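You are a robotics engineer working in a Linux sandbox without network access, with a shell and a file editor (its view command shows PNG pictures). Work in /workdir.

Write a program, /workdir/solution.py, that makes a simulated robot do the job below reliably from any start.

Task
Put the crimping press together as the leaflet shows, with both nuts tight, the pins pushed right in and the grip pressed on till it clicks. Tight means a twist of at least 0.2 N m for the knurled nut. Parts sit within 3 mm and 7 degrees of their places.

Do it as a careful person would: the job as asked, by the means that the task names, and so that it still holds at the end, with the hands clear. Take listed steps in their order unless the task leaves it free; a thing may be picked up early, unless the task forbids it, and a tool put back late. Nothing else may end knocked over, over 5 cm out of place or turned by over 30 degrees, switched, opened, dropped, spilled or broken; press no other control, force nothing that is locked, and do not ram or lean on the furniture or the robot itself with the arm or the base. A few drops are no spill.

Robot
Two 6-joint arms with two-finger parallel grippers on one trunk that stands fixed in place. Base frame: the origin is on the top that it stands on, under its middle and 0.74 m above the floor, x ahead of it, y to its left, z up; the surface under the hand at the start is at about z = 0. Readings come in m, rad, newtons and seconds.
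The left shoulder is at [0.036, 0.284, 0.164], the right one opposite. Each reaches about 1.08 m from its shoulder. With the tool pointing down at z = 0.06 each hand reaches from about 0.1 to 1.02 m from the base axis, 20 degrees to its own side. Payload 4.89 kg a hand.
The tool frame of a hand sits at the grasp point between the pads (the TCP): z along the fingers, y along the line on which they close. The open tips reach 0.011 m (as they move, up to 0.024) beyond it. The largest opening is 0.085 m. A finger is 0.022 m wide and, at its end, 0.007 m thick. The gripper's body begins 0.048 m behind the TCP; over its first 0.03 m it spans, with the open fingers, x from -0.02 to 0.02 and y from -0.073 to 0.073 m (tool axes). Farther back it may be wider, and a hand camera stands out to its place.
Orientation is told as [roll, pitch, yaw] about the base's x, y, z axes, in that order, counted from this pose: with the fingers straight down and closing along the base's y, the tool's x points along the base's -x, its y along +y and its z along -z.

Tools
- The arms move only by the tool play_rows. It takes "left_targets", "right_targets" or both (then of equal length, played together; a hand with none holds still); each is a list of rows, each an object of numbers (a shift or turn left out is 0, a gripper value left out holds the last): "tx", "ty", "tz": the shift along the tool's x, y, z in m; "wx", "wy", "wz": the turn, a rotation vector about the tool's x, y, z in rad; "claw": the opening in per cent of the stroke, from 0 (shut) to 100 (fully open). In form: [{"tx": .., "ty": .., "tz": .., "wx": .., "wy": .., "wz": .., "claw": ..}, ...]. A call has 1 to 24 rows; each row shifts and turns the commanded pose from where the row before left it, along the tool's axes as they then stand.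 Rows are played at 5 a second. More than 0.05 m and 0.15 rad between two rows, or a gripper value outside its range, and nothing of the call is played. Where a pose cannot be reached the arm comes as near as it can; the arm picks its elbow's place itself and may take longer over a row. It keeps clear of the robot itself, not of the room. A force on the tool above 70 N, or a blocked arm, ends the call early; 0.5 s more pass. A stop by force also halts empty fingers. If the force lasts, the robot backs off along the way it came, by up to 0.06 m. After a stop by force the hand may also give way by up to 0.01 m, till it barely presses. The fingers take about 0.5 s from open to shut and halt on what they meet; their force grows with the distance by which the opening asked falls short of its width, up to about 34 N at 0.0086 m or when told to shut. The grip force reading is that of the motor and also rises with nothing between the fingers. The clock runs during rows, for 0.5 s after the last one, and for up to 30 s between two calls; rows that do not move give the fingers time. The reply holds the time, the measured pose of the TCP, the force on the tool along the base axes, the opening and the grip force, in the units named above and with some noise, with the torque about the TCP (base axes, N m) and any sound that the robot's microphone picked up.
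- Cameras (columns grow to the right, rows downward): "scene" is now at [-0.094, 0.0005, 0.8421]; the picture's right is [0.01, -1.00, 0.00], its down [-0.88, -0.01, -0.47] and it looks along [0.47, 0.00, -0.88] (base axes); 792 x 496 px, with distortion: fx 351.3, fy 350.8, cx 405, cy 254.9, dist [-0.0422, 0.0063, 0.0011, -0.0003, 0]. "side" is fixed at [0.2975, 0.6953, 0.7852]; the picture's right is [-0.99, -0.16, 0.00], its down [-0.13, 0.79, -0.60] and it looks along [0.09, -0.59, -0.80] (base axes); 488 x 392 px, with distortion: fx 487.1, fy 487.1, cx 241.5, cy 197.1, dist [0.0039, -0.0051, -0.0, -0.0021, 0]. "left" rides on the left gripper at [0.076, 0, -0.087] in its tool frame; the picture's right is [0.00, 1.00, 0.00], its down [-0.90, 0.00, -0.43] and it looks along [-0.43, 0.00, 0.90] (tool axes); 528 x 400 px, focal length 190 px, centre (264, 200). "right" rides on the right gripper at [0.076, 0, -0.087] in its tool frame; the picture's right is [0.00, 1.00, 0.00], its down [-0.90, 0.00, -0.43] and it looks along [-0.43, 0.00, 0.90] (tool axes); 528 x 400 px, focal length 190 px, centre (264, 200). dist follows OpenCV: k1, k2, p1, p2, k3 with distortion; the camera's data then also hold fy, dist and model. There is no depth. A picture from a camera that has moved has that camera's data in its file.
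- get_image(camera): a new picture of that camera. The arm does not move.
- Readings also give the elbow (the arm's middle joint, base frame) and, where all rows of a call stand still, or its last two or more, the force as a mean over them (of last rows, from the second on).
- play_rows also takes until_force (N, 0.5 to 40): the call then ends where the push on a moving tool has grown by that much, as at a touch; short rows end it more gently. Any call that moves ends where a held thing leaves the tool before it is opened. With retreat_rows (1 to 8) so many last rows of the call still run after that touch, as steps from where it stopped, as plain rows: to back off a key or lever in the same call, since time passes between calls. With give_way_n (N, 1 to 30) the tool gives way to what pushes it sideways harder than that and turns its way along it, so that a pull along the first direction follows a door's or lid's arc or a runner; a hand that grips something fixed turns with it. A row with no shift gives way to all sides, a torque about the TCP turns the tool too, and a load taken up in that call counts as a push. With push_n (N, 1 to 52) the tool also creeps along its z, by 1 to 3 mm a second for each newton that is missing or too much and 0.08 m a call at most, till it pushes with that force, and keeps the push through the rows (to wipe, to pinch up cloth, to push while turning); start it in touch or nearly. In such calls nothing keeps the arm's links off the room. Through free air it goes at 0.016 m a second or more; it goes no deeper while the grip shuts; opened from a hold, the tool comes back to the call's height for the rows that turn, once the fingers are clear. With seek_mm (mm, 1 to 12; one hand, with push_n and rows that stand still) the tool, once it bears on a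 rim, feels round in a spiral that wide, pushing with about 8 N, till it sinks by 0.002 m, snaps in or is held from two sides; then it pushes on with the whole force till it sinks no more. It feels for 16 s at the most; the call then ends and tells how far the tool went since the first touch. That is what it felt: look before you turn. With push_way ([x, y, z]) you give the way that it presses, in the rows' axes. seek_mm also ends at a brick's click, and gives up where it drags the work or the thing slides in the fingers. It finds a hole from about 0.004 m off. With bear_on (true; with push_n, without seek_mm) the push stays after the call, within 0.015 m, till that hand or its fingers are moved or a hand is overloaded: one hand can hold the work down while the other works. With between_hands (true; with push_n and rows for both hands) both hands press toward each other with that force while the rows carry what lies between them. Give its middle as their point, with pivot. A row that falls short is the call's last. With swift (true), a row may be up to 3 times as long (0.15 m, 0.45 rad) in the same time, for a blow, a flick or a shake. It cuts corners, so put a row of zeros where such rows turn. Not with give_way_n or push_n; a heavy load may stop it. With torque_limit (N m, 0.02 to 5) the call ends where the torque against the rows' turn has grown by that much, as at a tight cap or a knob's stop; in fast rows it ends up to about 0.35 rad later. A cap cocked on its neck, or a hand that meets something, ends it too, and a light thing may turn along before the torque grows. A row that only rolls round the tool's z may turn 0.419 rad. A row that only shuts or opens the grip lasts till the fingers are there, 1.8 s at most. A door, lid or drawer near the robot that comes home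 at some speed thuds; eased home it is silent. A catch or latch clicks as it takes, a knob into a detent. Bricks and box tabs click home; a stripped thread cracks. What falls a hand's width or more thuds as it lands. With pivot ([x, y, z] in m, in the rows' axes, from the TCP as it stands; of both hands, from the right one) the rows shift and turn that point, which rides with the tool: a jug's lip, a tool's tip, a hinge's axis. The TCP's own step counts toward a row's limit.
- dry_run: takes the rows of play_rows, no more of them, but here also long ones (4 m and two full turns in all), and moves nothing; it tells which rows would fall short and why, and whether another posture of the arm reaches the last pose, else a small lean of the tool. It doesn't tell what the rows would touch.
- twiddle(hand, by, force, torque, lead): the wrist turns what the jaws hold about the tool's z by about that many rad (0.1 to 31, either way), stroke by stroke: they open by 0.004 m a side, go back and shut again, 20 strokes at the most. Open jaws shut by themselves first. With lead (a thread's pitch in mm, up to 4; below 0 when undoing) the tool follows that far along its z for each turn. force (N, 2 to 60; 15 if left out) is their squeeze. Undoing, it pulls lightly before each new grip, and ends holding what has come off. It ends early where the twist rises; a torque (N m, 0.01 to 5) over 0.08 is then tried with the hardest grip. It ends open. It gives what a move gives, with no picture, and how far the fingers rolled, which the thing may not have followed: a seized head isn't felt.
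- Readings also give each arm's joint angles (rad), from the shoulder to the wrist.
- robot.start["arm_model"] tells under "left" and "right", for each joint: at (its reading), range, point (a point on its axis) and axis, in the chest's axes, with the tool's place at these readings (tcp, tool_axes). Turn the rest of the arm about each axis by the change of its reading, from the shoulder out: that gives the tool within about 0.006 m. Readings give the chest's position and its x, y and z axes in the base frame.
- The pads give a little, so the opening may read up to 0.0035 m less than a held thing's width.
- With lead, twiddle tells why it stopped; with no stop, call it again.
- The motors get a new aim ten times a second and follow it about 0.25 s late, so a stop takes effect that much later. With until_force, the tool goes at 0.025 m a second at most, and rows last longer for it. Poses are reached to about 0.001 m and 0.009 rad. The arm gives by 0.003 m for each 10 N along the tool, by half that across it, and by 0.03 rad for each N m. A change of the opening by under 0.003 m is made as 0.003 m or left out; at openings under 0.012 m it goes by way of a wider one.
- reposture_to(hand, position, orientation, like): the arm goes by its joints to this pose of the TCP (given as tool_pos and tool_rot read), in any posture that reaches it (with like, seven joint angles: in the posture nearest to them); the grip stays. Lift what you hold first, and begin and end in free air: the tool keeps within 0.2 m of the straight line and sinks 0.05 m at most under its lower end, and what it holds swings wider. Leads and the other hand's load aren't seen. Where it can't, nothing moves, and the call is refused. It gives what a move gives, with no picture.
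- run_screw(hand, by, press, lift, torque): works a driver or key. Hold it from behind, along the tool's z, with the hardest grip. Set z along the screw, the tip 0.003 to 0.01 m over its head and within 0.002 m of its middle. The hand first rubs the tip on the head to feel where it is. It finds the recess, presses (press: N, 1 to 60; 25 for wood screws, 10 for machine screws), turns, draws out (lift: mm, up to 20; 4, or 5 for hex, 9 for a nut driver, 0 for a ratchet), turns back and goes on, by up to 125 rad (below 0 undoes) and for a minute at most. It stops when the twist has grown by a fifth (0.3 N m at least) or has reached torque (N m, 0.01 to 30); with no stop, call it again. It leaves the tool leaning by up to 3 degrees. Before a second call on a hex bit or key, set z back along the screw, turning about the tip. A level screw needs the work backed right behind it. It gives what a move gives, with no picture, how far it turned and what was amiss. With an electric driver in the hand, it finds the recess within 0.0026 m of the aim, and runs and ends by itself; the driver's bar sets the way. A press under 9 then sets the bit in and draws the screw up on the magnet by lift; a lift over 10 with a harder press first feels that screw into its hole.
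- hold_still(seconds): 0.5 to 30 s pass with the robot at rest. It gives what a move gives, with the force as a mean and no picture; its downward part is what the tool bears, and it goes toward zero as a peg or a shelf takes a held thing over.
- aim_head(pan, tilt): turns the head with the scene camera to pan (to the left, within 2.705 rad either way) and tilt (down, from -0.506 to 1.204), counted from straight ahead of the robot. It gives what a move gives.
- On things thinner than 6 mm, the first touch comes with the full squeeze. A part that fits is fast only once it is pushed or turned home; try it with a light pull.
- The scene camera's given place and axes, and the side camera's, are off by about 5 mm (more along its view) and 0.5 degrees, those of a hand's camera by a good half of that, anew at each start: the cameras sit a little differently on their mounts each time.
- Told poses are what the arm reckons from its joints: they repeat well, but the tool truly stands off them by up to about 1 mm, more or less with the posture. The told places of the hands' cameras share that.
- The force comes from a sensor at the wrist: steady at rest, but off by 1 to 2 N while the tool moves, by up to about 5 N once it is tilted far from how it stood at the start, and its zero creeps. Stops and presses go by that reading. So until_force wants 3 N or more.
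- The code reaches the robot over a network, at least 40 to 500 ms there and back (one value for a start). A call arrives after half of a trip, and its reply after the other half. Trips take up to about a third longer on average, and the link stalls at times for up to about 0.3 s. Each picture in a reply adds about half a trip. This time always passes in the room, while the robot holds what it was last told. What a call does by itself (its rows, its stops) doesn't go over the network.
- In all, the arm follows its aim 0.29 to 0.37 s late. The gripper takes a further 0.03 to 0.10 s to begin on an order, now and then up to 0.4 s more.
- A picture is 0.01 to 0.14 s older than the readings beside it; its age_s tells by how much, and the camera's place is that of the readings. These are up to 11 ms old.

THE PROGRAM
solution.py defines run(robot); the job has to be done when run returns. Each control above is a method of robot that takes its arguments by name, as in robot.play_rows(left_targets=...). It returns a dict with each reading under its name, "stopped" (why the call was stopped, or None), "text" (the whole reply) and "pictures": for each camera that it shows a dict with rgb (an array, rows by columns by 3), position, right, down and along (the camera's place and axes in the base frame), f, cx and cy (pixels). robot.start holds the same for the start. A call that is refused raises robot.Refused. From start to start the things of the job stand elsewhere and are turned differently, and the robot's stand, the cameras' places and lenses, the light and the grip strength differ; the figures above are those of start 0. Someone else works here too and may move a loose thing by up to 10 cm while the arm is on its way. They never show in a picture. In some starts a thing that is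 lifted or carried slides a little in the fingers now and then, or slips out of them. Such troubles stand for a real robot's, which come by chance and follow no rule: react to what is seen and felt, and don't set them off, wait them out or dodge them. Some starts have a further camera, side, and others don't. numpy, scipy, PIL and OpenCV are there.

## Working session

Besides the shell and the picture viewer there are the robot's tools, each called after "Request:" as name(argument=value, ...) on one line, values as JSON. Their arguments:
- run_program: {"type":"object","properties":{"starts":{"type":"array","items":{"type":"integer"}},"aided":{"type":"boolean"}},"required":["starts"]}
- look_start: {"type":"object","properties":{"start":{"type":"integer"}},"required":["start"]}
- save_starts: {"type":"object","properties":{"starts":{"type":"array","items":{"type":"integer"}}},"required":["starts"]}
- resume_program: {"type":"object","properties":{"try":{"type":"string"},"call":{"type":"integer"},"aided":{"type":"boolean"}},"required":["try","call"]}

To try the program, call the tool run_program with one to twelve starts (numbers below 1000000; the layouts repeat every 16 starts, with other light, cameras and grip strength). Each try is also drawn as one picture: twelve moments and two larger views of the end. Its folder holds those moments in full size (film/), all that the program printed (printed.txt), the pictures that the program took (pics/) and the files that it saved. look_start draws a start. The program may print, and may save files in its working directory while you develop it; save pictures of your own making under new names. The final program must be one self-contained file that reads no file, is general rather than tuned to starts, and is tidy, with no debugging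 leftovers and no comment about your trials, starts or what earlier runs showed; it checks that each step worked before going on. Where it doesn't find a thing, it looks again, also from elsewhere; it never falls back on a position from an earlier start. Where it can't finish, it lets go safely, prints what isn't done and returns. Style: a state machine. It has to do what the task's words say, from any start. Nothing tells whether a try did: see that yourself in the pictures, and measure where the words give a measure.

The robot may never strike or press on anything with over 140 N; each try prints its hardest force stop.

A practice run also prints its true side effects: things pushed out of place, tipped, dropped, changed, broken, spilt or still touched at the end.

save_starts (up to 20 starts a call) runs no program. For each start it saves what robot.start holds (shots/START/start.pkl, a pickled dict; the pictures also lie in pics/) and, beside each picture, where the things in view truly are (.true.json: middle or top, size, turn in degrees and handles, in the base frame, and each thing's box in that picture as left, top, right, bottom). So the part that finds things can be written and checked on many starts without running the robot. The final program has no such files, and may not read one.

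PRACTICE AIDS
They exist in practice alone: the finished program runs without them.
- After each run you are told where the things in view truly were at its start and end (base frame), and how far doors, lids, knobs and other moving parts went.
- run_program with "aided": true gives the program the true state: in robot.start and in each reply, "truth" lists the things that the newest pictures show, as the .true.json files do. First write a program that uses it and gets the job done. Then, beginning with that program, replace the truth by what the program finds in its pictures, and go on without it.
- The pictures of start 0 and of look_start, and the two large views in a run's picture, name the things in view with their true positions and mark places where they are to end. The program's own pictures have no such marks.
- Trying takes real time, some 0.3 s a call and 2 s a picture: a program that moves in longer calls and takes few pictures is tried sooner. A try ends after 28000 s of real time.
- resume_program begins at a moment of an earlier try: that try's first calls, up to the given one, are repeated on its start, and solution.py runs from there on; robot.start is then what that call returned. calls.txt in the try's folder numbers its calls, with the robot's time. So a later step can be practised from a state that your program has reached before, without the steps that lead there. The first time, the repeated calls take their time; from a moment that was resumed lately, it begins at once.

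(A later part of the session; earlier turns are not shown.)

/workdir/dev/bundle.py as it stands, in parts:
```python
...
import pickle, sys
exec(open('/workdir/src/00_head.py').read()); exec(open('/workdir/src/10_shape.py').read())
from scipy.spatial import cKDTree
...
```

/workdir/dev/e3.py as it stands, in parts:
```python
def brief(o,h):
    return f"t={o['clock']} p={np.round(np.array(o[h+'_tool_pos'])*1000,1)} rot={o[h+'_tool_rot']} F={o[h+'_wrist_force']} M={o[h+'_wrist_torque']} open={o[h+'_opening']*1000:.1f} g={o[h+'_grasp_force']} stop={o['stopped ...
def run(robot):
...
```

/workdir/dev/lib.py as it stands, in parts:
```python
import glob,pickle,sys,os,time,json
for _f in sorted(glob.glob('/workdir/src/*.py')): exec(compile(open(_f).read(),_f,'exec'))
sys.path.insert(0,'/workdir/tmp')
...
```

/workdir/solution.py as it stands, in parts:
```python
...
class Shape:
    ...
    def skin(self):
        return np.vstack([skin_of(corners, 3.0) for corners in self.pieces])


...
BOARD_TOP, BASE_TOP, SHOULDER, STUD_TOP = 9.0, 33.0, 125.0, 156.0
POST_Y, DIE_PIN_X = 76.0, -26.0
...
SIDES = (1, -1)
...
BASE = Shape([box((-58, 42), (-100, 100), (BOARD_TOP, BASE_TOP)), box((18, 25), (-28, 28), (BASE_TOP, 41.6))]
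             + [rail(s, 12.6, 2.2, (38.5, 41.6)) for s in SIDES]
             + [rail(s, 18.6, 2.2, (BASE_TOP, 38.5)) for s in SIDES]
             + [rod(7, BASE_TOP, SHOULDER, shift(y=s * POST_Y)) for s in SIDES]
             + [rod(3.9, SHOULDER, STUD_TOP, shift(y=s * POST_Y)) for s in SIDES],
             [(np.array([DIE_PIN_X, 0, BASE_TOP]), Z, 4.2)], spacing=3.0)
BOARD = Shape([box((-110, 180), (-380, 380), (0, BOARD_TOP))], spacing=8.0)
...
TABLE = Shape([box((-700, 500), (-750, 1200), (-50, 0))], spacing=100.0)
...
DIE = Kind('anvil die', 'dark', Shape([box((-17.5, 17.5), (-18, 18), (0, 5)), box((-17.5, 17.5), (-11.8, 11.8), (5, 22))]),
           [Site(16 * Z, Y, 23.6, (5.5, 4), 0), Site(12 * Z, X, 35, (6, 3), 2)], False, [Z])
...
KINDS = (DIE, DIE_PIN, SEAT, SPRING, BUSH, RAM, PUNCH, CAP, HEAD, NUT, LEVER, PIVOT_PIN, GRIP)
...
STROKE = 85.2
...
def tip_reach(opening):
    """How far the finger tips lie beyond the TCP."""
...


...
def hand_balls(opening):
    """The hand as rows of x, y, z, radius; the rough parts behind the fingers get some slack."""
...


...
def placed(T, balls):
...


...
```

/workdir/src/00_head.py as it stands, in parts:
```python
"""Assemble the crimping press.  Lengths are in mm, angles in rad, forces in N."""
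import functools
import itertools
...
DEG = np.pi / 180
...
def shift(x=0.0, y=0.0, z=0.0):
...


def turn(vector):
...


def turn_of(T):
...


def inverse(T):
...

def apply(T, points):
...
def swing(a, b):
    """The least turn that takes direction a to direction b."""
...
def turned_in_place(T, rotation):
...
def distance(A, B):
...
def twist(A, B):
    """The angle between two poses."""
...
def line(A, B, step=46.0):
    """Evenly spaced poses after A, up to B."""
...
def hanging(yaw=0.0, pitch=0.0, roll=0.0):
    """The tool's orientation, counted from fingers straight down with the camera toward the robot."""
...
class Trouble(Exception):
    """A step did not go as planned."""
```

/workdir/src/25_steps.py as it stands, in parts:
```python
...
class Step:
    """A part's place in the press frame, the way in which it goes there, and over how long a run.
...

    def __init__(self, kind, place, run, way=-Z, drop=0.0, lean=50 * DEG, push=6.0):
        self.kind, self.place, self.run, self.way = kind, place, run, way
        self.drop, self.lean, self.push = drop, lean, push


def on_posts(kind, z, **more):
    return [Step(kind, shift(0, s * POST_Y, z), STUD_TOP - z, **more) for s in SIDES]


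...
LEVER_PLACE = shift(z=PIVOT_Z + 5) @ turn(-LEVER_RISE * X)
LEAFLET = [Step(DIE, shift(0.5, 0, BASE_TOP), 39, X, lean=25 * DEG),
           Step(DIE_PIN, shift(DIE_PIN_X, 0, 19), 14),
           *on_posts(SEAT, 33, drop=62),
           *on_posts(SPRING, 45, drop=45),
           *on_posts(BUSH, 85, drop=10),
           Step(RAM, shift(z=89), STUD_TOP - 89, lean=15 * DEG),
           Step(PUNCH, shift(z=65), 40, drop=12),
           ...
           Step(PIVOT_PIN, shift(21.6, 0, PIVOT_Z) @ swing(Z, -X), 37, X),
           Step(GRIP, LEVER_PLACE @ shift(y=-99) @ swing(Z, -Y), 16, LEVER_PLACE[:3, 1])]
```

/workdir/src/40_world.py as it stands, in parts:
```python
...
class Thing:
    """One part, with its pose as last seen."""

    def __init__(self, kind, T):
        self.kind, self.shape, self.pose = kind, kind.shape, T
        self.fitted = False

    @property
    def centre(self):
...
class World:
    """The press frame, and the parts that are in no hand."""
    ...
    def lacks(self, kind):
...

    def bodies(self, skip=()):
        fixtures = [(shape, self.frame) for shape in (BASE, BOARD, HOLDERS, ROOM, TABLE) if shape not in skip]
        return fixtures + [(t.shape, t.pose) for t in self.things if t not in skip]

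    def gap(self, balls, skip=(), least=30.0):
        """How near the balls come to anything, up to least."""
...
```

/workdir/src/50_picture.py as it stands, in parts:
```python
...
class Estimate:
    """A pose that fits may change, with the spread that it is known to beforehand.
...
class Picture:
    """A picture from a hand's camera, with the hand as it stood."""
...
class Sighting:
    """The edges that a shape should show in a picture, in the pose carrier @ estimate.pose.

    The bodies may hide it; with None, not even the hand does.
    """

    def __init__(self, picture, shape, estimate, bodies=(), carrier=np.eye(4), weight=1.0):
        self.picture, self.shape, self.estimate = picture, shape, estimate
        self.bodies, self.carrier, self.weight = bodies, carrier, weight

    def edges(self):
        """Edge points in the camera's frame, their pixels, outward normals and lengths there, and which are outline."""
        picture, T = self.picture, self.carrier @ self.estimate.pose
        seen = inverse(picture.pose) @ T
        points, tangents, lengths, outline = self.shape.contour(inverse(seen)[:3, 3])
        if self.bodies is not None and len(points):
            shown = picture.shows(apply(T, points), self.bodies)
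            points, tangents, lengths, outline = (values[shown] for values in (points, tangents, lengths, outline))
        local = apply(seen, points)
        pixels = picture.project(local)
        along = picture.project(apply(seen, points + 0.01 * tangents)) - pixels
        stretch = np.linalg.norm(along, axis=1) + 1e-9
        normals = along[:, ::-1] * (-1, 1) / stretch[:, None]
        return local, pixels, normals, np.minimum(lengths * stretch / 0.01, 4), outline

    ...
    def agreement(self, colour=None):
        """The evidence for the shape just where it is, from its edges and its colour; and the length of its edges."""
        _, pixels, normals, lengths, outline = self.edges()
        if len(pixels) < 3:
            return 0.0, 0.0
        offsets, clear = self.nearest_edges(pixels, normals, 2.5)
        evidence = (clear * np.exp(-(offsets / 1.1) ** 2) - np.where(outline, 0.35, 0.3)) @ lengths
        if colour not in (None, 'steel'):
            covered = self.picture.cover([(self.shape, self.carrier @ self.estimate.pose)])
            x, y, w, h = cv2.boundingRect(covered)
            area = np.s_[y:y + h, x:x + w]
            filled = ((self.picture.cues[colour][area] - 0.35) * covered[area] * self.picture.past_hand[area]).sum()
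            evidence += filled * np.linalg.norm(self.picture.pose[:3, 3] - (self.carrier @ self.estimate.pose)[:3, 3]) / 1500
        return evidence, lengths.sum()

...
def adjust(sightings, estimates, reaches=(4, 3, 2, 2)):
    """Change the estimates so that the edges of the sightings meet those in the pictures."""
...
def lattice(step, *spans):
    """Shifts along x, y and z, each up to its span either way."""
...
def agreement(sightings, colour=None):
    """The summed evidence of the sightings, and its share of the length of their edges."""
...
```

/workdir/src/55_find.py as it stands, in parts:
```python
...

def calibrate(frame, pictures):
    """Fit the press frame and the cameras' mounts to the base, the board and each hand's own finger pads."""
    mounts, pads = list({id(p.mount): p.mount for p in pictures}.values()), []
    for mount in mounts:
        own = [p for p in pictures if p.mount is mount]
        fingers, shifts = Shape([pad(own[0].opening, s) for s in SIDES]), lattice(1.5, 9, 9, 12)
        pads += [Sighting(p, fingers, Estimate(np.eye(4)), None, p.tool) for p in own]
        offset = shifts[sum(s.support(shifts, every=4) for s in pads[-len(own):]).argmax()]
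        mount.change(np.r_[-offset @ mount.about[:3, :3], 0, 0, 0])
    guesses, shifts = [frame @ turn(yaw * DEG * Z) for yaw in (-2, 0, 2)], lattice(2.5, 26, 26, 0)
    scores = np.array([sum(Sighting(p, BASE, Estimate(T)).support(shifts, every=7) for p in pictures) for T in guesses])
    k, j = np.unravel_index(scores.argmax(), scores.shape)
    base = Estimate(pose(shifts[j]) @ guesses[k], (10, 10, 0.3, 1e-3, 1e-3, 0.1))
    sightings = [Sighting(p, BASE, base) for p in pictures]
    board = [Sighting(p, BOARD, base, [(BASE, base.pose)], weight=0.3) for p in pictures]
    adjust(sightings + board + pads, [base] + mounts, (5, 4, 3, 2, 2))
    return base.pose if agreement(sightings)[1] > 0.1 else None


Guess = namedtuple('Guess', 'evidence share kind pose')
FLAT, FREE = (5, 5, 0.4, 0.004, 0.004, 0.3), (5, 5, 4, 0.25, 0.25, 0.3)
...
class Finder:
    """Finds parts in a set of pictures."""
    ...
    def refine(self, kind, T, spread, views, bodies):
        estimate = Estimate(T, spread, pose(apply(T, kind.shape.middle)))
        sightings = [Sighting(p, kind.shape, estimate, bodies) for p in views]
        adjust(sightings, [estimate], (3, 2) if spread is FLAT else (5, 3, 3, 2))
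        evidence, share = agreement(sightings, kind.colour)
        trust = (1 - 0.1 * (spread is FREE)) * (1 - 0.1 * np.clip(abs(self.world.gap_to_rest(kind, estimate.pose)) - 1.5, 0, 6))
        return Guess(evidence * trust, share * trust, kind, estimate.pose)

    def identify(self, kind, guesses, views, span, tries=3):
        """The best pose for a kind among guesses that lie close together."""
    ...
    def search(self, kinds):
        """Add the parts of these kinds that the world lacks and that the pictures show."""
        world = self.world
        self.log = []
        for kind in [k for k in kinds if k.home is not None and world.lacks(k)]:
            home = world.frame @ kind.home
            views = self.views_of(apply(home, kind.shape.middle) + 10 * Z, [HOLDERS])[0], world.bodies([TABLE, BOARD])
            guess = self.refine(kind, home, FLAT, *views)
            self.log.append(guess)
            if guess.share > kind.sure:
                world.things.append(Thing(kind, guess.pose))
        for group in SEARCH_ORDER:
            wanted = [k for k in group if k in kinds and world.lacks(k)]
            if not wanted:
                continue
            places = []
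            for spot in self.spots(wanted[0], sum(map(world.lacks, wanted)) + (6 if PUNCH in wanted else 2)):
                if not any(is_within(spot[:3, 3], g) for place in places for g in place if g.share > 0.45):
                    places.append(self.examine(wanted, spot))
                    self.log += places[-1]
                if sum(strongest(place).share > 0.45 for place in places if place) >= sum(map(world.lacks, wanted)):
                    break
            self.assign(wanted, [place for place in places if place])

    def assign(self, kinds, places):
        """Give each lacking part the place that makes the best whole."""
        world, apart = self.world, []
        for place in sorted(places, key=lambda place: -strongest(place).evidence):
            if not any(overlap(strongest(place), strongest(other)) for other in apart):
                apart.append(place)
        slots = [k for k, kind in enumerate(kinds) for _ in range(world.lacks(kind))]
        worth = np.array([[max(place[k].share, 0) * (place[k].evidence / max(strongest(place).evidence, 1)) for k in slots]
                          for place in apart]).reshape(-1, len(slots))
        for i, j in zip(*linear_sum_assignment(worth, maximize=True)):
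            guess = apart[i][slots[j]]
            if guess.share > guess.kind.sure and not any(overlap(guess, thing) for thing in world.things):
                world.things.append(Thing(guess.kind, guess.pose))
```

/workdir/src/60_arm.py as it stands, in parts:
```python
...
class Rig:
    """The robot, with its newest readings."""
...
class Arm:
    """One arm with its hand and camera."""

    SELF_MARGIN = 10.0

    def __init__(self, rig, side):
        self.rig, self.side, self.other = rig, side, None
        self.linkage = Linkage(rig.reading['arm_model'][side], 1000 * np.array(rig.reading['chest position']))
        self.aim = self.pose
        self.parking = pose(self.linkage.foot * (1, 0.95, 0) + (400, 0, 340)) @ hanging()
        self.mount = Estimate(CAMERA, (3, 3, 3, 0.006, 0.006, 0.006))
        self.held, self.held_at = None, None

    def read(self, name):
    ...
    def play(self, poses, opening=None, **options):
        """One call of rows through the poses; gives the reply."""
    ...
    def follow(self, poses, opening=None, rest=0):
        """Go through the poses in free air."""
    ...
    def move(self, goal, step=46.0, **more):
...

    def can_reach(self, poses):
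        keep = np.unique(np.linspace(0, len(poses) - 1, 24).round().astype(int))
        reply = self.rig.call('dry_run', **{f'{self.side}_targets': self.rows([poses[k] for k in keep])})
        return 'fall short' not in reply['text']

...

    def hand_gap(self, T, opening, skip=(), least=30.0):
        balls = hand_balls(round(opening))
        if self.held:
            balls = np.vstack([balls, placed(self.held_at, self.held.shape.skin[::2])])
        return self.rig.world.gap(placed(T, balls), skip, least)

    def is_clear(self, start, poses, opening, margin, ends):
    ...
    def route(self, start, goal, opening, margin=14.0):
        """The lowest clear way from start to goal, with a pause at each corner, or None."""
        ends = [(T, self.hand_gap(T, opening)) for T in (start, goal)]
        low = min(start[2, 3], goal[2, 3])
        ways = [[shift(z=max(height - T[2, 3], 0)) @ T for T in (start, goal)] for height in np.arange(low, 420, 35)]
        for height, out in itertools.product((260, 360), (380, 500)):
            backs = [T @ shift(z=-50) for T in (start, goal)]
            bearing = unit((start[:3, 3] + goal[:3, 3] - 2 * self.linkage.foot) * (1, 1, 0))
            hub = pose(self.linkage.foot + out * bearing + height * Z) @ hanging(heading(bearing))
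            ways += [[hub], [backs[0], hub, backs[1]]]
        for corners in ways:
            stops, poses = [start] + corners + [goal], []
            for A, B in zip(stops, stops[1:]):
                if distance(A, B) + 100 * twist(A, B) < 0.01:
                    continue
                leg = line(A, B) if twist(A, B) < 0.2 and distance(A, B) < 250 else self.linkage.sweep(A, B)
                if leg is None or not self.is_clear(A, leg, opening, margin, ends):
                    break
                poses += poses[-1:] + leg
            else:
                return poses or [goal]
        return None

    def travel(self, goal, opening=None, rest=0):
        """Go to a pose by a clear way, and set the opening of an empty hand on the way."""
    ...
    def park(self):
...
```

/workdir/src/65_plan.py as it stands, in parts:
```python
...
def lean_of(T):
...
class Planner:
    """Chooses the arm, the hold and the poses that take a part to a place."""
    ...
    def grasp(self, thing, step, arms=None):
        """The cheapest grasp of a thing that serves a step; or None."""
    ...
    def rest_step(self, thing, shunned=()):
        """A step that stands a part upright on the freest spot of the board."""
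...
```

```bash
cd /workdir && python3 - <<'EOF'
p='src/50_picture.py'; s=open(p).read()
s=s.replace('''    """The edges that a shape should show in a picture, in the pose carrier @ estimate.pose.

    The bodies may hide it; with None, not even the hand does.
    """

    def __init__(self, picture, shape, estimate, bodies=(), carrier=np.eye(4), weight=1.0):
        self.picture, self.shape, self.estimate = picture, shape, estimate
        self.bodies, self.carrier, self.weight = bodies, carrier, weight
''','''    """The edges that a shape should show in a picture, in the pose carrier @ estimate.pose @ offset.

    The bodies may hide it; with None, not even the hand does.
    """

    def __init__(self, picture, shape, estimate, bodies=(), carrier=np.eye(4), offset=np.eye(4), weight=1.0):
        self.picture, self.shape, self.estimate = picture, shape, estimate
        self.bodies, self.carrier, self.offset, self.weight = bodies, carrier, offset, weight

    @property
    def pose(self):
        return self.carrier @ self.estimate.pose @ self.offset
''')
s=s.replace("picture, T = self.picture, self.carrier @ self.estimate.pose\n","picture, T = self.picture, self.pose\n")
s=s.replace("[(self.shape, self.carrier @ self.estimate.pose)]","[(self.shape, self.pose)]")
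s=s.replace("np.linalg.norm(self.picture.pose[:3, 3] - (self.carrier @ self.estimate.pose)[:3, 3]) / 1500","distance(self.picture.pose, self.pose) / 1500")
open(p,'w').write(s)

p='src/40_world.py'; s=open(p).read()
s=s.replace('''    def __init__(self, kind, T):
        self.kind, self.shape, self.pose = kind, kind.shape, T
        self.fitted = False
''','''    def __init__(self, kind, T, flat=True):
        self.kind, self.shape, self.pose, self.flat = kind, kind.shape, T, flat
        self.fitted = False
''')
s=s.replace('''    def bodies(self''','''    def loose(self, kinds=KINDS):
        return [t for t in self.things if t.kind in kinds and not t.fitted]

    def bodies(self''')
open(p,'w').write(s)

p='src/55_find.py'; s=open(p).read()
s=s.replace("'evidence share kind pose')","'evidence share kind pose flat')")
s=s.replace("return Guess(evidence * trust, share * trust, kind, estimate.pose)","return Guess(evidence * trust, share * trust, kind, estimate.pose, spread is FLAT)")
s=s.replace("world.things.append(Thing(guess.kind, guess.pose))","world.things.append(Thing(guess.kind, guess.pose, guess.flat))")
s=s.replace("        self.log = []\n","").replace("            self.log.append(guess)\n","").replace("                    self.log += places[-1]\n","")
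open(p,'w').write(s)

p='src/60_arm.py'; s=open(p).read()
s=s.replace('''    def can_reach(self''','''    def feel(self, goal, force, step=4.0):
        """Go straight toward a pose till something pushes back that hard; gives the distance that is left."""
        poses = line(self.aim, goal, step)
        for k in range(0, len(poses), 24):
            if self.play(poses[k:k + 24], until_force=force)['stopped']:
                break
        return distance(self.pose, goal)

    def seek(self, way, force, width=4):
        """Feel round for a hole while pushing along a way."""
        self.play([self.aim] * 2, push_n=force, seek_mm=width, push_way=(way @ self.aim[:3, :3]).round(4).tolist())
        self.aim = self.pose

    def set_opening(self, opening):
        self.play([self.aim] * 2, opening)

    def look(self):
        shot = self.rig.call('get_image', camera=self.side)['pictures'][self.side]
        self.aim = self.pose
        return Picture(shot, self.pose, self.mount, self.opening)

    def can_reach(self''')
s=s.replace('''        for corners in ways:
            stops, poses''','''        for corners in ways:
            if distance(start, goal) > 40 and min(map(self.lowest, corners)) < self.CRUISE:
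                continue
            stops, poses''')
s=s.replace('''    def hand_gap(self, T, opening, skip=(), least=30.0):
        balls = hand_balls(round(opening))
        if self.held:
            balls = np.vstack([balls, placed(self.held_at, self.held.shape.skin[::2])])
        return self.rig.world.gap(placed(T, balls), skip, least)
''','''    def hand_and_load(self, T, opening):
        load = [placed(self.held_at, self.held.shape.skin[::2])] if self.held else []
        return placed(T, np.vstack([hand_balls(round(opening)), *load]))

    def hand_gap(self, T, opening, skip=(), least=30.0):
        return self.rig.world.gap(self.hand_and_load(T, opening), skip, least)

    def lowest(self, T):
        balls = self.hand_and_load(T, self.opening)
        return (balls[:, 2] - balls[:, 3]).min()
''')
s=s.replace("    SELF_MARGIN = 10.0\n","    SELF_MARGIN, CRUISE = 10.0, 66.0\n")
s=s.replace('''        low = min(start[2, 3], goal[2, 3])
        ways = [[shift(z=max(height - T[2, 3], 0)) @ T for T in (start, goal)] for height in np.arange(low, 420, 35)]''','''        heights = np.arange(min(start[2, 3], goal[2, 3]), 420, 25)
        ways = [[shift(z=max(height - T[2, 3], 0)) @ T for T in (start, goal)] for height in heights]''')
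open(p,'w').write(s)
EOF
cat > src/70_watch.py <<'EOF'


# ---------------------------------------------------------------- watching the work

SURVEY = [(170, 300, 290, 0, 0), (20, 330, 290, 0, 10), (-100, 250, 290, 0, 25), (-20, 90, 290, 0, 20),
          (90, 110, 290, 0, 0), (-10, 70, 270, -90, 0), (-90, 0, 220, 0, -10)]
LOCAL = (1.5, 1.5, 1.2, 0.003, 0.003, 0.005)
GRIPPED, SLID = (1.0, 0.1, 0.6, 0.003, 0.008, 0.003), (3, 0.1, 3, 0.01, 0.1, 0.01)


class Watch:
    """Takes pictures and keeps the world in step with them."""

    def __init__(self, rig):
        self.rig, self.world = rig, rig.world

    def look(self, arm):
        picture = arm.look()
        picture.wood = [(BOARD, self.world.frame)]
        return picture

    def survey(self, round_):
        """Pictures of the whole work area; later rounds look from other places."""
        pictures = []
        aside = turn(2.4 * round_ * Z)[:3, 0] * min(round_, 1) * 55
        for arm, side in zip(self.rig.arms, SIDES):
            arm.other.park()
            for x, y, z, yaw, pitch in SURVEY:
                eye = self.world.frame @ pose(aside + (x, side * y, z)) @ hanging(side * yaw * DEG, pitch * DEG)
                way = arm.route(arm.aim, eye @ pose(-CAMERA[:3, 3]), arm.opening)
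                if way:
                    arm.follow(way, STROKE, rest=2)
                    pictures.append(self.look(arm))
        return pictures

    def refit(self, thing, pictures):
        """Fit a loose thing to close pictures; gives the guess."""
        views = pictures, self.world.bodies([TABLE, BOARD, thing])
        return Finder(self.world, pictures).identify(thing.kind, [(thing.pose, FLAT if thing.flat else FREE)], views, 2, 1)

    def local_frame(self, picture, load=()):
        """The press frame as this one picture shows it, which is free of the errors of the arm."""
        world = self.world
        frame = Estimate(world.frame, LOCAL, picture.tool)
        members = [(BASE, world.frame, BASE)] + [(t.shape, t.pose, t) for t in world.things if t.fitted]
        sightings = [Sighting(picture, shape, frame, world.bodies([TABLE, BOARD, key]) + list(load), offset=inverse(world.frame) @ T)
                     for shape, T, key in members]
        adjust(sightings, [frame], (3, 2, 2))
        return frame.pose, agreement(sightings)[1]

    def in_hand(self, arm, picture):
        """The held part's pose in the tool frame."""
        kind, pinch = arm.held.kind, shift(z=tip_reach(arm.opening) - 6)

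        def sighting(T, spread=None):
            return Sighting(picture, kind.shape, Estimate(T, spread, pinch), self.world.bodies([TABLE, BOARD]), picture.tool)

        shifts, starts = lattice(1.5, 9, 0, 9), []
        for tilt in np.arange(-24, 25, 4) * DEG:
            T = pinch @ turn(tilt * Y) @ inverse(pinch) @ arm.held_at
            support = sighting(T).support(shifts, kind.colour, 2)
            starts.append((support.max(), pose(shifts[support.argmax()]) @ T))
        fits = [sighting(arm.held_at, GRIPPED), sighting(max(starts, key=lambda start: start[0])[1], SLID)]
        for fit in fits:
            adjust([fit], [fit.estimate], (3, 2, 2))
        (firm, share), (slid, _) = (agreement([fit], kind.colour) for fit in fits)
        has_slid = slid > 1.25 * firm + 10
        note('in hand', round(firm), round(slid), round(share, 2), off(arm.held_at, fits[0].estimate.pose), off(arm.held_at, fits[1].estimate.pose))
        return fits[int(has_slid)].estimate.pose

    def check(self, thing, step, picture):
        """How far short of its place a fitted part is seen, and how well it shows there."""
        frame = self.local_frame(picture)[0]
        bodies = self.world.bodies([TABLE, BOARD, thing])
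        place = inverse(self.world.frame) @ thing.pose
        backs = np.arange(-3, step.run + 1, 1.0)
        fit = Sighting(picture, thing.shape, Estimate(place, (0.5, 0.5, 0.5, 0.01, 0.01, 0.01)), bodies, frame)
        back = backs[fit.support(-np.outer(backs, step.way), thing.kind.colour).argmax()]
        fit.estimate = Estimate(pose(-back * step.way) @ place, (1, 1, 1, 0.01, 0.01, 0.01), shift(*place[:3, 3]))
        adjust([fit], [fit.estimate], (3, 2, 2))
        note('check', back, off(place, fit.estimate.pose), np.round(agreement([fit], thing.kind.colour), 2))
        return (place - fit.estimate.pose)[:3, 3] @ step.way, agreement([fit], thing.kind.colour)[1]
EOF
cat > src/75_fit.py <<'EOF'


# ---------------------------------------------------------------- putting a held part in its place

HOVER = 6.0


class Fitting:
    """The last stretch of a step: the tool pose with the part in its place, and the way there."""

    def __init__(self, arm, step, frame, delivery):
        self.arm, self.step, self.short = arm, step, delivery.short
        self.way = frame[:3, :3] @ step.way
        self.goal = delivery.place @ inverse(arm.held_at)

    def at(self, back):
        return pose(-back * self.way) @ self.goal

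    @property
    def start(self):
        return self.at(self.step.run + HOVER) if self.step.kind is not DIE else shift(z=HOVER) @ self.at(self.step.run)

    @property
    def left(self):
        """How far the part still is from its place."""
        return (self.goal - self.arm.pose)[:3, 3] @ self.way

    def follow_hand(self):
        """Take the hand's sideways position as the true one."""
        self.goal = pose((self.arm.pose - self.at(self.left))[:3, 3]) @ self.goal

    def advance(self, back, force, step):
        self.arm.feel(self.at(back), force, step)
        note('advance', back, 'left', round(self.left, 2), off(self.at(self.left), self.arm.pose), self.arm.read('wrist_force'), self.arm.read('wrist_torque'))
        return self.left < back + 1.5

    def thread(self, back):
        """Bring the part up to that far from its place, and feel for the way where it meets a rim."""
        stops = [b for entry in self.step.entries for b in (entry + 4, entry - 3) if b > back] + [back]
        for k, stop in enumerate(stops):
            if self.left < stop + 0.5:
                continue
            for attempt in range(3):
                if self.advance(stop, 6.0, 2.0 if k % 2 or self.left - stop < 8 else 5.0):
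                    break
                if attempt == 2:
                    raise Trouble(f'the {self.step.kind.name} sticks {self.left:.0f} mm short of its place')
                self.arm.seek(self.way, 10.0)
                note('seek', self.arm.rig.reading['text'][:300], off(self.at(self.left), self.arm.pose))
                self.follow_hand()

    def put(self):
        step = self.step
        if step.kind is DIE:
            self.arm.feel(shift(z=-3) @ self.at(step.run), 3.0, 1.5)
            note('touch', off(self.at(step.run), self.arm.pose), self.arm.read('wrist_force'))
            self.goal = shift(z=self.arm.pose[2, 3] - self.goal[2, 3] + 0.2 + self.arm.read('wrist_force')[2] / 2.6) @ self.goal
            self.arm.move(self.at(step.run))
        if self.short:
            return self.thread(self.short)
        self.thread(4.0)
        self.advance(-3 - step.push / 2.5, step.push, 1.5)
        if abs(self.left) > 2.5:
            raise Trouble(f'the {step.kind.name} stopped {self.left:.1f} mm short of its place')
EOF
cat > src/80_job.py <<'EOF'


# ---------------------------------------------------------------- the job, as a state machine

class State(enum.Enum):
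    FIND_BASE, SURVEY, CHOOSE, APPROACH, PICK, ALIGN, INSERT, CHECK, RECOVER, FINISH, DONE = range(11)


class Job:
    """Each state is a method that does its part and names the next state."""

    def __init__(self, robot):
        self.rig = Rig(robot)
        self.world = self.rig.world = World(np.eye(4), [arm.linkage.foot for arm in self.rig.arms])
        self.planner, self.watch = Planner(self.rig), Watch(self.rig)
        self.todo, self.rounds, self.troubles = list(LEAFLET), 0, 0
        self.thing = self.step = self.grasp = self.fitting = None

    def run(self, state=State.FIND_BASE):
        while state is not State.DONE:
            try:
                state = getattr(self, state.name.lower())()
            except Trouble as trouble:
                print(f'{state.name}: {trouble}')
                state = State.RECOVER

    def find_base(self):
        self.world.frame = find_base(self.rig.robot.start['pictures']['scene'])
        return State.SURVEY

    def survey(self):
        pictures = self.watch.survey(self.rounds)
        if not self.rounds:
            self.world.frame = calibrate(self.world.frame, pictures)
        self.rounds += 1
        Finder(self.world, pictures).search(KINDS)
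        note('survey', self.world.frame[:3, 3], 'lacks', [k.name for k in KINDS if self.world.lacks(k)])
        return State.CHOOSE

    def choose(self):
        if not self.todo:
            return State.FINISH
        step = self.todo[0]
        things = sorted(self.world.loose([step.kind]), key=lambda t: distance(t.pose, self.world.frame @ step.place))
        if not things:
            return State.SURVEY if self.rounds < 3 else State.FINISH
        for self.thing, self.step in [(t, step) for t in things] + [(t, self.planner.rest_step(t)) for t in things]:
            self.grasp = self.planner.grasp(self.thing, self.step)
            if self.grasp:
                return State.APPROACH
        raise Trouble(f'there is no way to take the {step.kind.name}')

    def approach(self):
        arm, thing = self.grasp.arm, self.thing
        arm.other.park()
        pictures = []
        if not thing.flat:
            hover = self.grasp.pick @ shift(z=-BACK_OFF)
            arm.travel(next(self.planner.views(arm, thing.centre, [(hover @ CAMERA)[:3, 3]], hover, skip=[thing])), rest=2)
            pictures.append(self.watch.look(arm))
        arm.travel(self.grasp.pick @ shift(z=-BACK_OFF), self.grasp.opening, rest=2)
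        pictures.append(self.watch.look(arm))
        guess = self.watch.refit(thing, pictures)
        note('refit', round(guess.evidence), round(guess.share, 2), (guess.pose - thing.pose)[:3, 3], round(twist(guess.pose, thing.pose) / DEG, 1))
        if guess.share < thing.kind.sure:
            self.world.things.remove(thing)
            Finder(self.world, pictures).search([thing.kind])
            return State.CHOOSE
        change = guess.pose @ inverse(thing.pose)
        if thing.kind.round:
            change = turned_in_place(pose(apply(guess.pose, thing.shape.middle)), swing(thing.pose[:3, 2], guess.pose[:3, 2])) @ pose(-thing.centre)
        thing.pose = change @ thing.pose
        self.grasp = self.grasp._replace(pick=change @ self.grasp.pick)
        return State.PICK

    def pick(self):
        arm, hold, pick = self.grasp.arm, self.grasp.hold, self.grasp.pick
        arm.move(pick @ shift(z=-BACK_OFF + 14))
        if arm.feel(pick, 4.0, 5.0) > 2:
            raise Trouble(f'the fingers met something over the {self.thing.kind.name}')
        arm.set_opening(0)
        note('grip', round(arm.opening, 1), hold.width, off(pick, arm.pose), arm.read('wrist_force'), arm.read('grasp_force'))
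        if abs(arm.opening - (hold.width - 1)) > 3:
            raise Trouble(f'the fingers missed the {self.thing.kind.name}')
        self.world.things.remove(self.thing)
        self.world.in_hand = [self.thing]
        arm.held, arm.held_at = self.thing, inverse(hold.tool)
        arm.move(shift(z=35) @ arm.aim, 12)
        return State.ALIGN

    def align(self):
        arm, step, delivery = self.grasp.arm, self.step, self.grasp.delivery
        arm.travel(shift(z=4) @ Fitting(arm, step, self.world.frame, delivery).start, rest=2)
        picture = self.watch.look(arm)
        arm.held_at = self.watch.in_hand(arm, picture)
        frame, share = self.watch.local_frame(picture, [(arm.held.shape, arm.pose @ arm.held_at)])
        place = frame @ inverse(self.world.frame) @ delivery.place
        note('frame', round(share, 2), (place - delivery.place)[:3, 3], turn_of(frame @ inverse(self.world.frame)) * 1000)
        self.fitting = Fitting(arm, step, frame, delivery._replace(place=place))
        arm.move(self.fitting.start, rest=1)
        return State.INSERT

    def insert(self):
        arm, thing = self.grasp.arm, self.thing
        self.fitting.put()
        arm.set_opening(self.grasp.hold.width + LET_GO)
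        arm.held, self.world.in_hand = None, []
        thing.pose, thing.flat, thing.fitted = self.grasp.delivery.place, True, self.step is self.todo[0]
        self.world.things.append(thing)
        arm.move(arm.aim @ shift(z=-45), 12, rest=2)
        return State.CHECK if thing.fitted else State.CHOOSE

    def check(self):
        self.watch.check(self.thing, self.step, self.watch.look(self.grasp.arm))
        print(f'the {self.thing.kind.name} is in')
        self.todo.pop(0)
        return State.CHOOSE

    def recover(self):
        return State.DONE

    def finish(self):
        for arm in self.rig.arms:
            arm.park()
        return State.DONE


def run(robot):
    Job(robot).run()
EOF
python3 - <<'EOF'
p='/workdir/src/00_head.py'; s=open(p).read()
s=s.replace("import functools","import enum\nimport functools"); open(p,'w').write(s)
p='/workdir/src/25_steps.py'; s=open(p).read()
s=s.replace('''    def __init__(self, kind, place, run, way=-Z, drop=0.0, lean=50 * DEG, push=6.0):
        self.kind, self.place, self.run, self.way = kind, place, run, way
''','''    def __init__(self, kind, place, run, rims=(), way=-Z, drop=0.0, lean=50 * DEG, push=6.0):
        self.kind, self.place, self.run, self.way, self.entries = kind, place, run, way, (run, *rims)
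''')
s=s.replace('''    return [Step(kind, shift(0, s * POST_Y, z), STUD_TOP - z, **more) for s in SIDES]''','''    return [Step(kind, shift(0, s * POST_Y, z), STUD_TOP - z, [SHOULDER - z], **more) for s in SIDES]''')
s=s.replace("39, X, lean","39, way=X, lean").replace("STUD_TOP - 89, lean","STUD_TOP - 89, [SHOULDER - 89, 16], lean").replace("37, X),","37, way=X, push=20),").replace("16, LEVER_PLACE[:3, 1])","16, way=LEVER_PLACE[:3, 1], push=30)")
s=s.replace("shift(DIE_PIN_X, 0, 19), 14)","shift(DIE_PIN_X, 0, 19), 14, push=20)")
open(p,'w').write(s)
EOF
cat > dev/hook.py <<'EOF'


# ---- dev hook
import pickle, time, base64, traceback
np.set_printoptions(precision=2, suppress=True, linewidth=250)
RESUME = None
STOP_AT = 99
_job = None
def note(*a): print(f'  [{_job.rig.calls} {_job.rig.reading["clock"]:.0f}s]', *a)
def off(A, B):
    D = inverse(A) @ B
    return f'<{D[:3, 3]} {(turn_of(D) * 1000).round().astype(int)}>'
def snapshot(job):
    kk = {k: i for i, k in enumerate(KINDS)}
    return dict(frame=job.world.frame, things=[(kk[t.kind], t.pose, t.flat, t.fitted) for t in job.world.things],
                mounts=[a.mount.pose for a in job.rig.arms], done=len(LEAFLET) - len(job.todo), rounds=job.rounds,
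                held=[(kk[a.held.kind], a.held_at) if a.held else None for a in job.rig.arms],
                aims=[a.aim for a in job.rig.arms], calls=job.rig.calls, model=job.model)
_call, _look, _choose = Rig.call, Arm.look, Job.choose
_log, _looks, _snaps = [], [], []
def call(self, name, **kw):
    self.calls += 1
    r = _call(self, name, **kw)
    _log.append((self.calls, name, {k: v for k, v in kw.items() if 'targets' not in k}, r['text']))
    return r
def look(self):
    p = _look(self)
    _looks.append(dict(side=self.side, tool=p.tool, opening=p.opening, state=getattr(_job, 'now', None), **snapshot(_job)))
    return p
def choose(self):
    _snaps.append(snapshot(self))
    if len(LEAFLET) - len(self.todo) >= STOP_AT: return State.DONE
    s = _choose(self)
    if s is State.APPROACH:
        g = self.grasp
        note('==', self.thing.kind.name, 'REST' * (self.step is not self.todo[0]), g.arm.side, f'cost {g.cost:.1f} hold {g.hold.cost:.1f} lean {lean_of(g.pick) / DEG:.0f}->{lean_of(g.delivery.place @ g.hold.tool) / DEG:.0f} short {g.delivery.short}', self.thing.centre.round())
    return s
Rig.call, Arm.look, Job.choose, Rig.calls = call, look, choose, 0
def _tag(name):
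    f = getattr(Job, name)
    def g(self):
        self.now = name
        return f(self)
    setattr(Job, name, g)
for _s in State:
    if hasattr(Job, _s.name.lower()): _tag(_s.name.lower())
def run(robot):
    global _job
    t0, state = time.time(), State.FIND_BASE
    snap = pickle.loads(base64.b64decode(RESUME)) if RESUME else None
    if snap: robot.start.update(snap['model'])
    job = _job = Job(robot)
    job.model = {k: robot.start[k] for k in ('arm_model', 'chest position')}
    if snap:
        job.world.frame, job.rounds, job.rig.calls, state = snap['frame'], snap['rounds'], snap['calls'], State.CHOOSE
        for k, T, flat, fitted in snap['things']:
            job.world.things.append(Thing(KINDS[k], T, flat)); job.world.things[-1].fitted = fitted
        for a, m, aim in zip(job.rig.arms, snap['mounts'], snap['aims']): a.mount.pose, a.aim = m, aim
        job.todo = job.todo[snap['done']:]
    try: job.run(state)
    except Exception: traceback.print_exc(); print(traceback.format_exc()[-1500:])
    pickle.dump(dict(looks=_looks, snaps=_snaps, log=_log), open('dev.pkl', 'wb'))
    print('clock', job.rig.reading['clock'], 'real', round(time.time() - t0), 'cpu', round(time.process_time()))
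EOF
cat > dev/mk.py <<'EOF'
#!/usr/bin/env python3
"""mk.py [run_dir done] [stop=N] [extra.py]: build solution.py with the dev hook; prints the call to resume from."""
import sys,glob,pickle,base64,ast
a=sys.argv[1:]; s=''.join(open(f).read() for f in sorted(glob.glob('/workdir/src/*.py')))+open('/workdir/dev/hook.py').read()
for x in [x for x in a if x.startswith('stop=')]: s=s.replace('STOP_AT = 99','STOP_AT = '+x[5:]); a.remove(x)
for x in [x for x in a if x.endswith('.py')]: s+='\n'+open(x).read(); a.remove(x)
if a:
    d=glob.glob(f'/workdir/runs/{a[0]}*')[0]; snaps=[k for k in pickle.load(open(d+'/dev.pkl','rb'))['snaps'] if k['done']==int(a[1])]
    k=snaps[int(a[2]) if len(a)>2 else 0]
    s=s.replace('RESUME = None','RESUME = '+repr(base64.b64encode(pickle.dumps(k)).decode())); print(d,'call',k['calls'])
ast.parse(s); open('/workdir/solution.py','w').write(s); print(s.count('\n'),'lines')
EOF
chmod +x dev/mk.py; dev/mk.py stop=12
```

```text
1731 lines
```

Request:
run_program(starts=[5,12])

```text
start 5: the program ran to its end; ended at 463 s after 245 calls; force stops 0; side effects: none; picture: runs/007_start5/film.png
truly, at the start (base frame, m): anvil die middle [0.275, 0.205, 0.02], turned -179.0 degrees; die pin middle [0.463, 0.215, 0.057], turned -90.0 degrees; spring seat middle [0.211, 0.008, 0.015], turned 168.0 degrees; return spring middle [0.235, 0.055, 0.029], turned 1.0 degrees; guide bush middle [0.491, 0.168, 0.019], turned 37.0 degrees; spring seat middle [0.423, 0.3, 0.015], turned 160.0 degrees; return spring middle [0.228, 0.135, 0.029], turned 123.0 degrees; guide bush middle [0.389, 0.18, 0.019], turned 42.0 degrees; ram plate middle [0.3, 0.403, 0.017], turned -49.0 degrees; crimping punch middle [0.199, 0.251, 0.025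], turned 69.0 degrees; thrust cap middle [0.27, -0.272, 0.025], turned 25.0 degrees; press head middle [0.45, 0.035, 0.029], turned -90.0 degrees; cam lever middle [0.435, -0.196, 0.047], turned -90.0 degrees; pivot pin middle [0.35, -0.14, 0.025], turned -90.0 degrees; knurled nut middle [0.309, -0.097, 0.017], turned 107.0 degrees; knurled nut middle [0.245, -0.17, 0.017], turned 145.0 degrees
truly, at the end (base frame, m): anvil die middle [0.32, 0.035, 0.044], turned -90.0 degrees; die pin middle [0.294, 0.035, 0.035], turned -77.0 degrees; spring seat middle [0.32, 0.111, 0.039], turned -174.0 degrees; return spring middle [0.319, -0.04, 0.065], turned 37.0 degrees; guide bush middle [0.32, -0.041, 0.094], turned 55.0 degrees; spring seat middle [0.32, -0.041, 0.039], turned 171.0 degrees; return spring middle [0.319, 0.11, 0.065], turned 145.0 degrees; guide bush middle [0.32, 0.111, 0.094], turned 61.0 degrees; ram plate middle [0.32, 0.036, 0.097], turned -90.0 degrees; crimping punch middle [0.319, 0.035, 0.089], turned 126.0 degrees; thrust cap middle [0.32, 0.035, 0.124], turned 11.0 degrees; press head middle [0.32, 0.035, 0.145], turned -90.0 degrees; cam lever middle [0.435, -0.196, 0.047], turned -90.0 degrees; pivot pin middle [0.347, -0.14, 0.027], turned -90.0 degrees; knurled nut middle [0.309, -0.097, 0.017], turned 107.0 degrees; knurled nut middle [0.245, -0.17, 0.017], turned 145.0 degrees
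 [-0.45 -0.55 -0.01] 0.3
  [201 387s] grip 17.5 18 <[-0.49 -0.08 -0.42] [ 0  5 -2]> [ 0.4 -0.8  0.6] 34.7
  [204 392s] in hand 55 40 0.22 <[-0.54 -0.09  0.14] [0 2 0]> <[ 8.32 -0.09  2.57] [  -1 -220    1]>
  [204 392s] frame 0.35 [-0.11  0.13 -0.63] [-0.97 -0.48  1.35]
  [206 395s] advance 44 left 43.77 <[-0.79 -0.09 -0.14] [ 3 -5 -3]> [-0.4 -0.4 -0.5] [ 0.05 -0.06  0.01]
  [207 397s] advance 37 left 37.27 <[-0.48  0.02 -0.08] [ 3 -5 -3]> [-0.4 -0.4 -0.4] [ 0.04 -0.04  0.  ]
  [208 399s] advance 4 left 4.77 <[-0.15 -0.02 -0.03] [ 3 -5 -3]> [-0.6 -0.4  0.3] [ 0.05 -0.01  0.  ]
  [211 403s] check 3.0 <[ 0.26 -0.14  2.88] [ 1 -1  0]> [50.35  0.29]
the crimping punch is in
  [211 403s] == thrust cap  right cost 2.0 hold 0.0 lean 0->0 short 0.0 [ 270. -272.   24.]
  [214 409s] refit 79 0.41 [-0.27 -0.29 -0.19] 3.1
  [217 415s] grip 11.5 12 <[ 0.09 -0.39  0.62] [-2 -3 -3]> [ 0.2 -0.1  1.1] 34.5
  [220 421s] in hand 65 77 0.44 <[ 1.27  0.02 -0.48] [ 0 -8  0]> <[ 3.63  0.04 -5.  ] [1 8 0]>
  [220 421s] frame 0.31 [ 0.16 -0.02 -0.38] [-1.14 -5.54  0.35]
  [222 424s] advance 13 left 13.34 <[0.28 0.02 0.  ] [-1 -2  0]> [-0.6  0.1  0.2] [-0.02 -0.07  0.02]
  [223 426s] advance 6 left 6.14 <[ 0.32 -0.27  0.  ] [-1 -4  0]> [ 0.4 -0.1  1.1] [0.   0.01 0.02]
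  [224 427s] advance 4.0 left 3.74 <[ 0.34 -0.16  0.  ] [-1 -4  0]> [-0.1 -0.5  0.6] [ 0.04 -0.12  0.03]
  [225 429s] advance -5.4 left 1.03 <[ 0.25 -0.16  0.  ] [-1 -4  0]> [-0.9 -0.7  1.1] [ 0.11 -0.16  0.01]
  [228 432s] check -1.0 <[ 0.33  0.04 -0.82] [-3  4  0]> [88.    0.43]
the thrust cap is in
  [228 432s] == press head  left cost 4.3 hold 0.0 lean 0->0 short 0.0 [451.  35.  28.]
  [231 441s] refit 824 0.91 [-0.53  0.24  0.44] 0.2
  [234 446s] grip 30.7 30.8 <[-0.63 -0.48  0.08] [-4 -9 -2]> [-1.  -0.6  2.6] 34.7
  [237 451s] in hand 1028 1027 0.89 <[-0.01  0.62  0.19] [10  2 -1]> <[-0.06  0.63  0.16] [12  4 -1]>
  [237 451s] frame 0.54 [ 0.25 -0.23 -0.06] [-1.02 -0.16  0.86]
  [239 454s] advance 35.0 left 34.85 <[-0.14 -0.22  0.  ] [ 4 -3  0]> [-0.3 -0.9 -2.3] [ 0.1  -0.05  0.02]
  [240 455s] advance 28.0 left 27.35 <[-0.33 -0.13  0.  ] [ 4 -3  0]> [-0.3 -0.8 -2.1] [ 0.1  -0.03  0.03]
  [241 457s] advance 4.0 left 3.85 <[-0.19 -0.05  0.  ] [ 4 -3  0]> [-0.4 -0.7 -2.3] [ 0.09 -0.04  0.01]
  [242 459s] advance -5.4 left 0.45 <[-0.38  0.15  0.  ] [ 2  2 -2]> [-0.3 -0.5 -2.2] [ 0.04 -0.04  0.01]
  [245 462s] check -1.0 <[ 0.04 -0.05  0.15] [4 0 0]> [792.08   0.88]
the press head is in
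clock 462.5 real 764 cpu 62

start 12: the program ran to its end; ended at 96 s after 45 calls; force stops 0; side effects: hp die is still touched; picture: runs/007_start12/film.png
truly, at the start (base frame, m): anvil die middle [0.309, 0.144, 0.02], turned -29.0 degrees; die pin middle [0.463, 0.115, 0.057], turned -90.0 degrees; spring seat middle [0.198, 0.074, 0.006], turned 124.0 degrees; return spring middle [0.253, 0.227, 0.029], turned -178.0 degrees; guide bush middle [0.494, -0.117, 0.019], turned -163.0 degrees; spring seat middle [0.221, 0.276, 0.015], turned -90.0 degrees; return spring middle [0.228, -0.117, 0.029], turned 95.0 degrees; guide bush middle [0.411, 0.1, 0.019], turned -40.0 degrees; ram plate middle [0.395, 0.291, 0.017], turned 17.0 degrees; crimping punch middle [0.409, 0.195, 0.034], turned 156.0 degrees; thrust cap middle [0.223, -0.341, 0.025], turned -107.0 degrees; press head middle [0.42, -0.092, 0.029], turned 108.0 degrees; cam lever middle [0.435, -0.297, 0.047], turned -90.0 degrees; pivot pin middle [0.35, -0.24, 0.025], turned -90.0 degrees; knurled nut middle [0.283, -0.215, 0.017], turned 38.0 degrees; knurled nut middle [0.236, -0.289, 0.017], turned -25.0 degrees
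truly, at the end (base frame, m): anvil die middle [0.32, -0.065, 0.044], turned -90.0 degrees; die pin middle [0.463, 0.115, 0.057], turned -90.0 degrees; spring seat middle [0.198, 0.074, 0.006], turned 124.0 degrees; return spring middle [0.253, 0.227, 0.029], turned -178.0 degrees; guide bush middle [0.494, -0.117, 0.019], turned -163.0 degrees; spring seat middle [0.221, 0.276, 0.015], turned -90.0 degrees; return spring middle [0.228, -0.117, 0.029], turned 95.0 degrees; guide bush middle [0.411, 0.1, 0.019], turned -40.0 degrees; ram plate middle [0.395, 0.291, 0.017], turned 17.0 degrees; crimping punch middle [0.409, 0.195, 0.034], turned 156.0 degrees; thrust cap middle [0.223, -0.341, 0.025], turned -107.0 degrees; press head middle [0.42, -0.092, 0.029], turned 107.0 degrees; cam lever middle [0.435, -0.297, 0.047], turned -90.0 degrees; pivot pin middle [0.35, -0.24, 0.025], turned -90.0 degrees; knurled nut middle [0.283, -0.215, 0.017], turned 37.0 degrees; knurled nut middle [0.236, -0.289, 0.017], turned -25.0 degrees
  [30 47s] survey [319.87 -64.93  -0.26] lacks []
  [30 47s] == anvil die  left cost 2.7 hold 0.0 lean 0->0 short 0.0 [308. 144.  20.]
  [33 76s] refit 188 0.53 [ 0.26 -0.68  0.38] 1.9
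  [36 81s] grip 24.1 23.6 <[ 0.12 -0.15 -0.11] [0 0 5]> [-0.2  0.1  0.2] 41.9
  [39 88s] in hand 160 183 0.38 <[ 1.74 -0.01  1.02] [ 0 -8  1]> <[ 3.06 -0.07  3.4 ] [  3 -18   1]>
  [39 88s] frame 0.29 [0.33 0.18 0.16] [ 0.84 -1.75 -1.8 ]
  [41 91s] touch <[ 0.32 -0.47 -1.86] [ 6 -1 -3]> [ 0.1 -0.2 -0.3]
  [43 93s] advance 36 left 35.84 <[0.   0.23 0.09] [-1  0 -1]> [-1.1 -1.2 -1.3] [0.03 0.05 0.02]
  [44 95s] advance 4.0 left 3.64 <[-0.   -0.01 -0.03] [-1  0 -3]> [ 0.4  0.1 -3.7] [-0.05  0.19 -0.01]
  [45 96s] advance -5.4 left 3.24 <[ 0.   -0.11  0.08] [-3  0 -1]> [-0.4  0.  -2.4] [0.02 0.12 0.  ]
INSERT: the anvil die stopped 3.2 mm short of its place
clock 96.2 real 149 cpu 31
```

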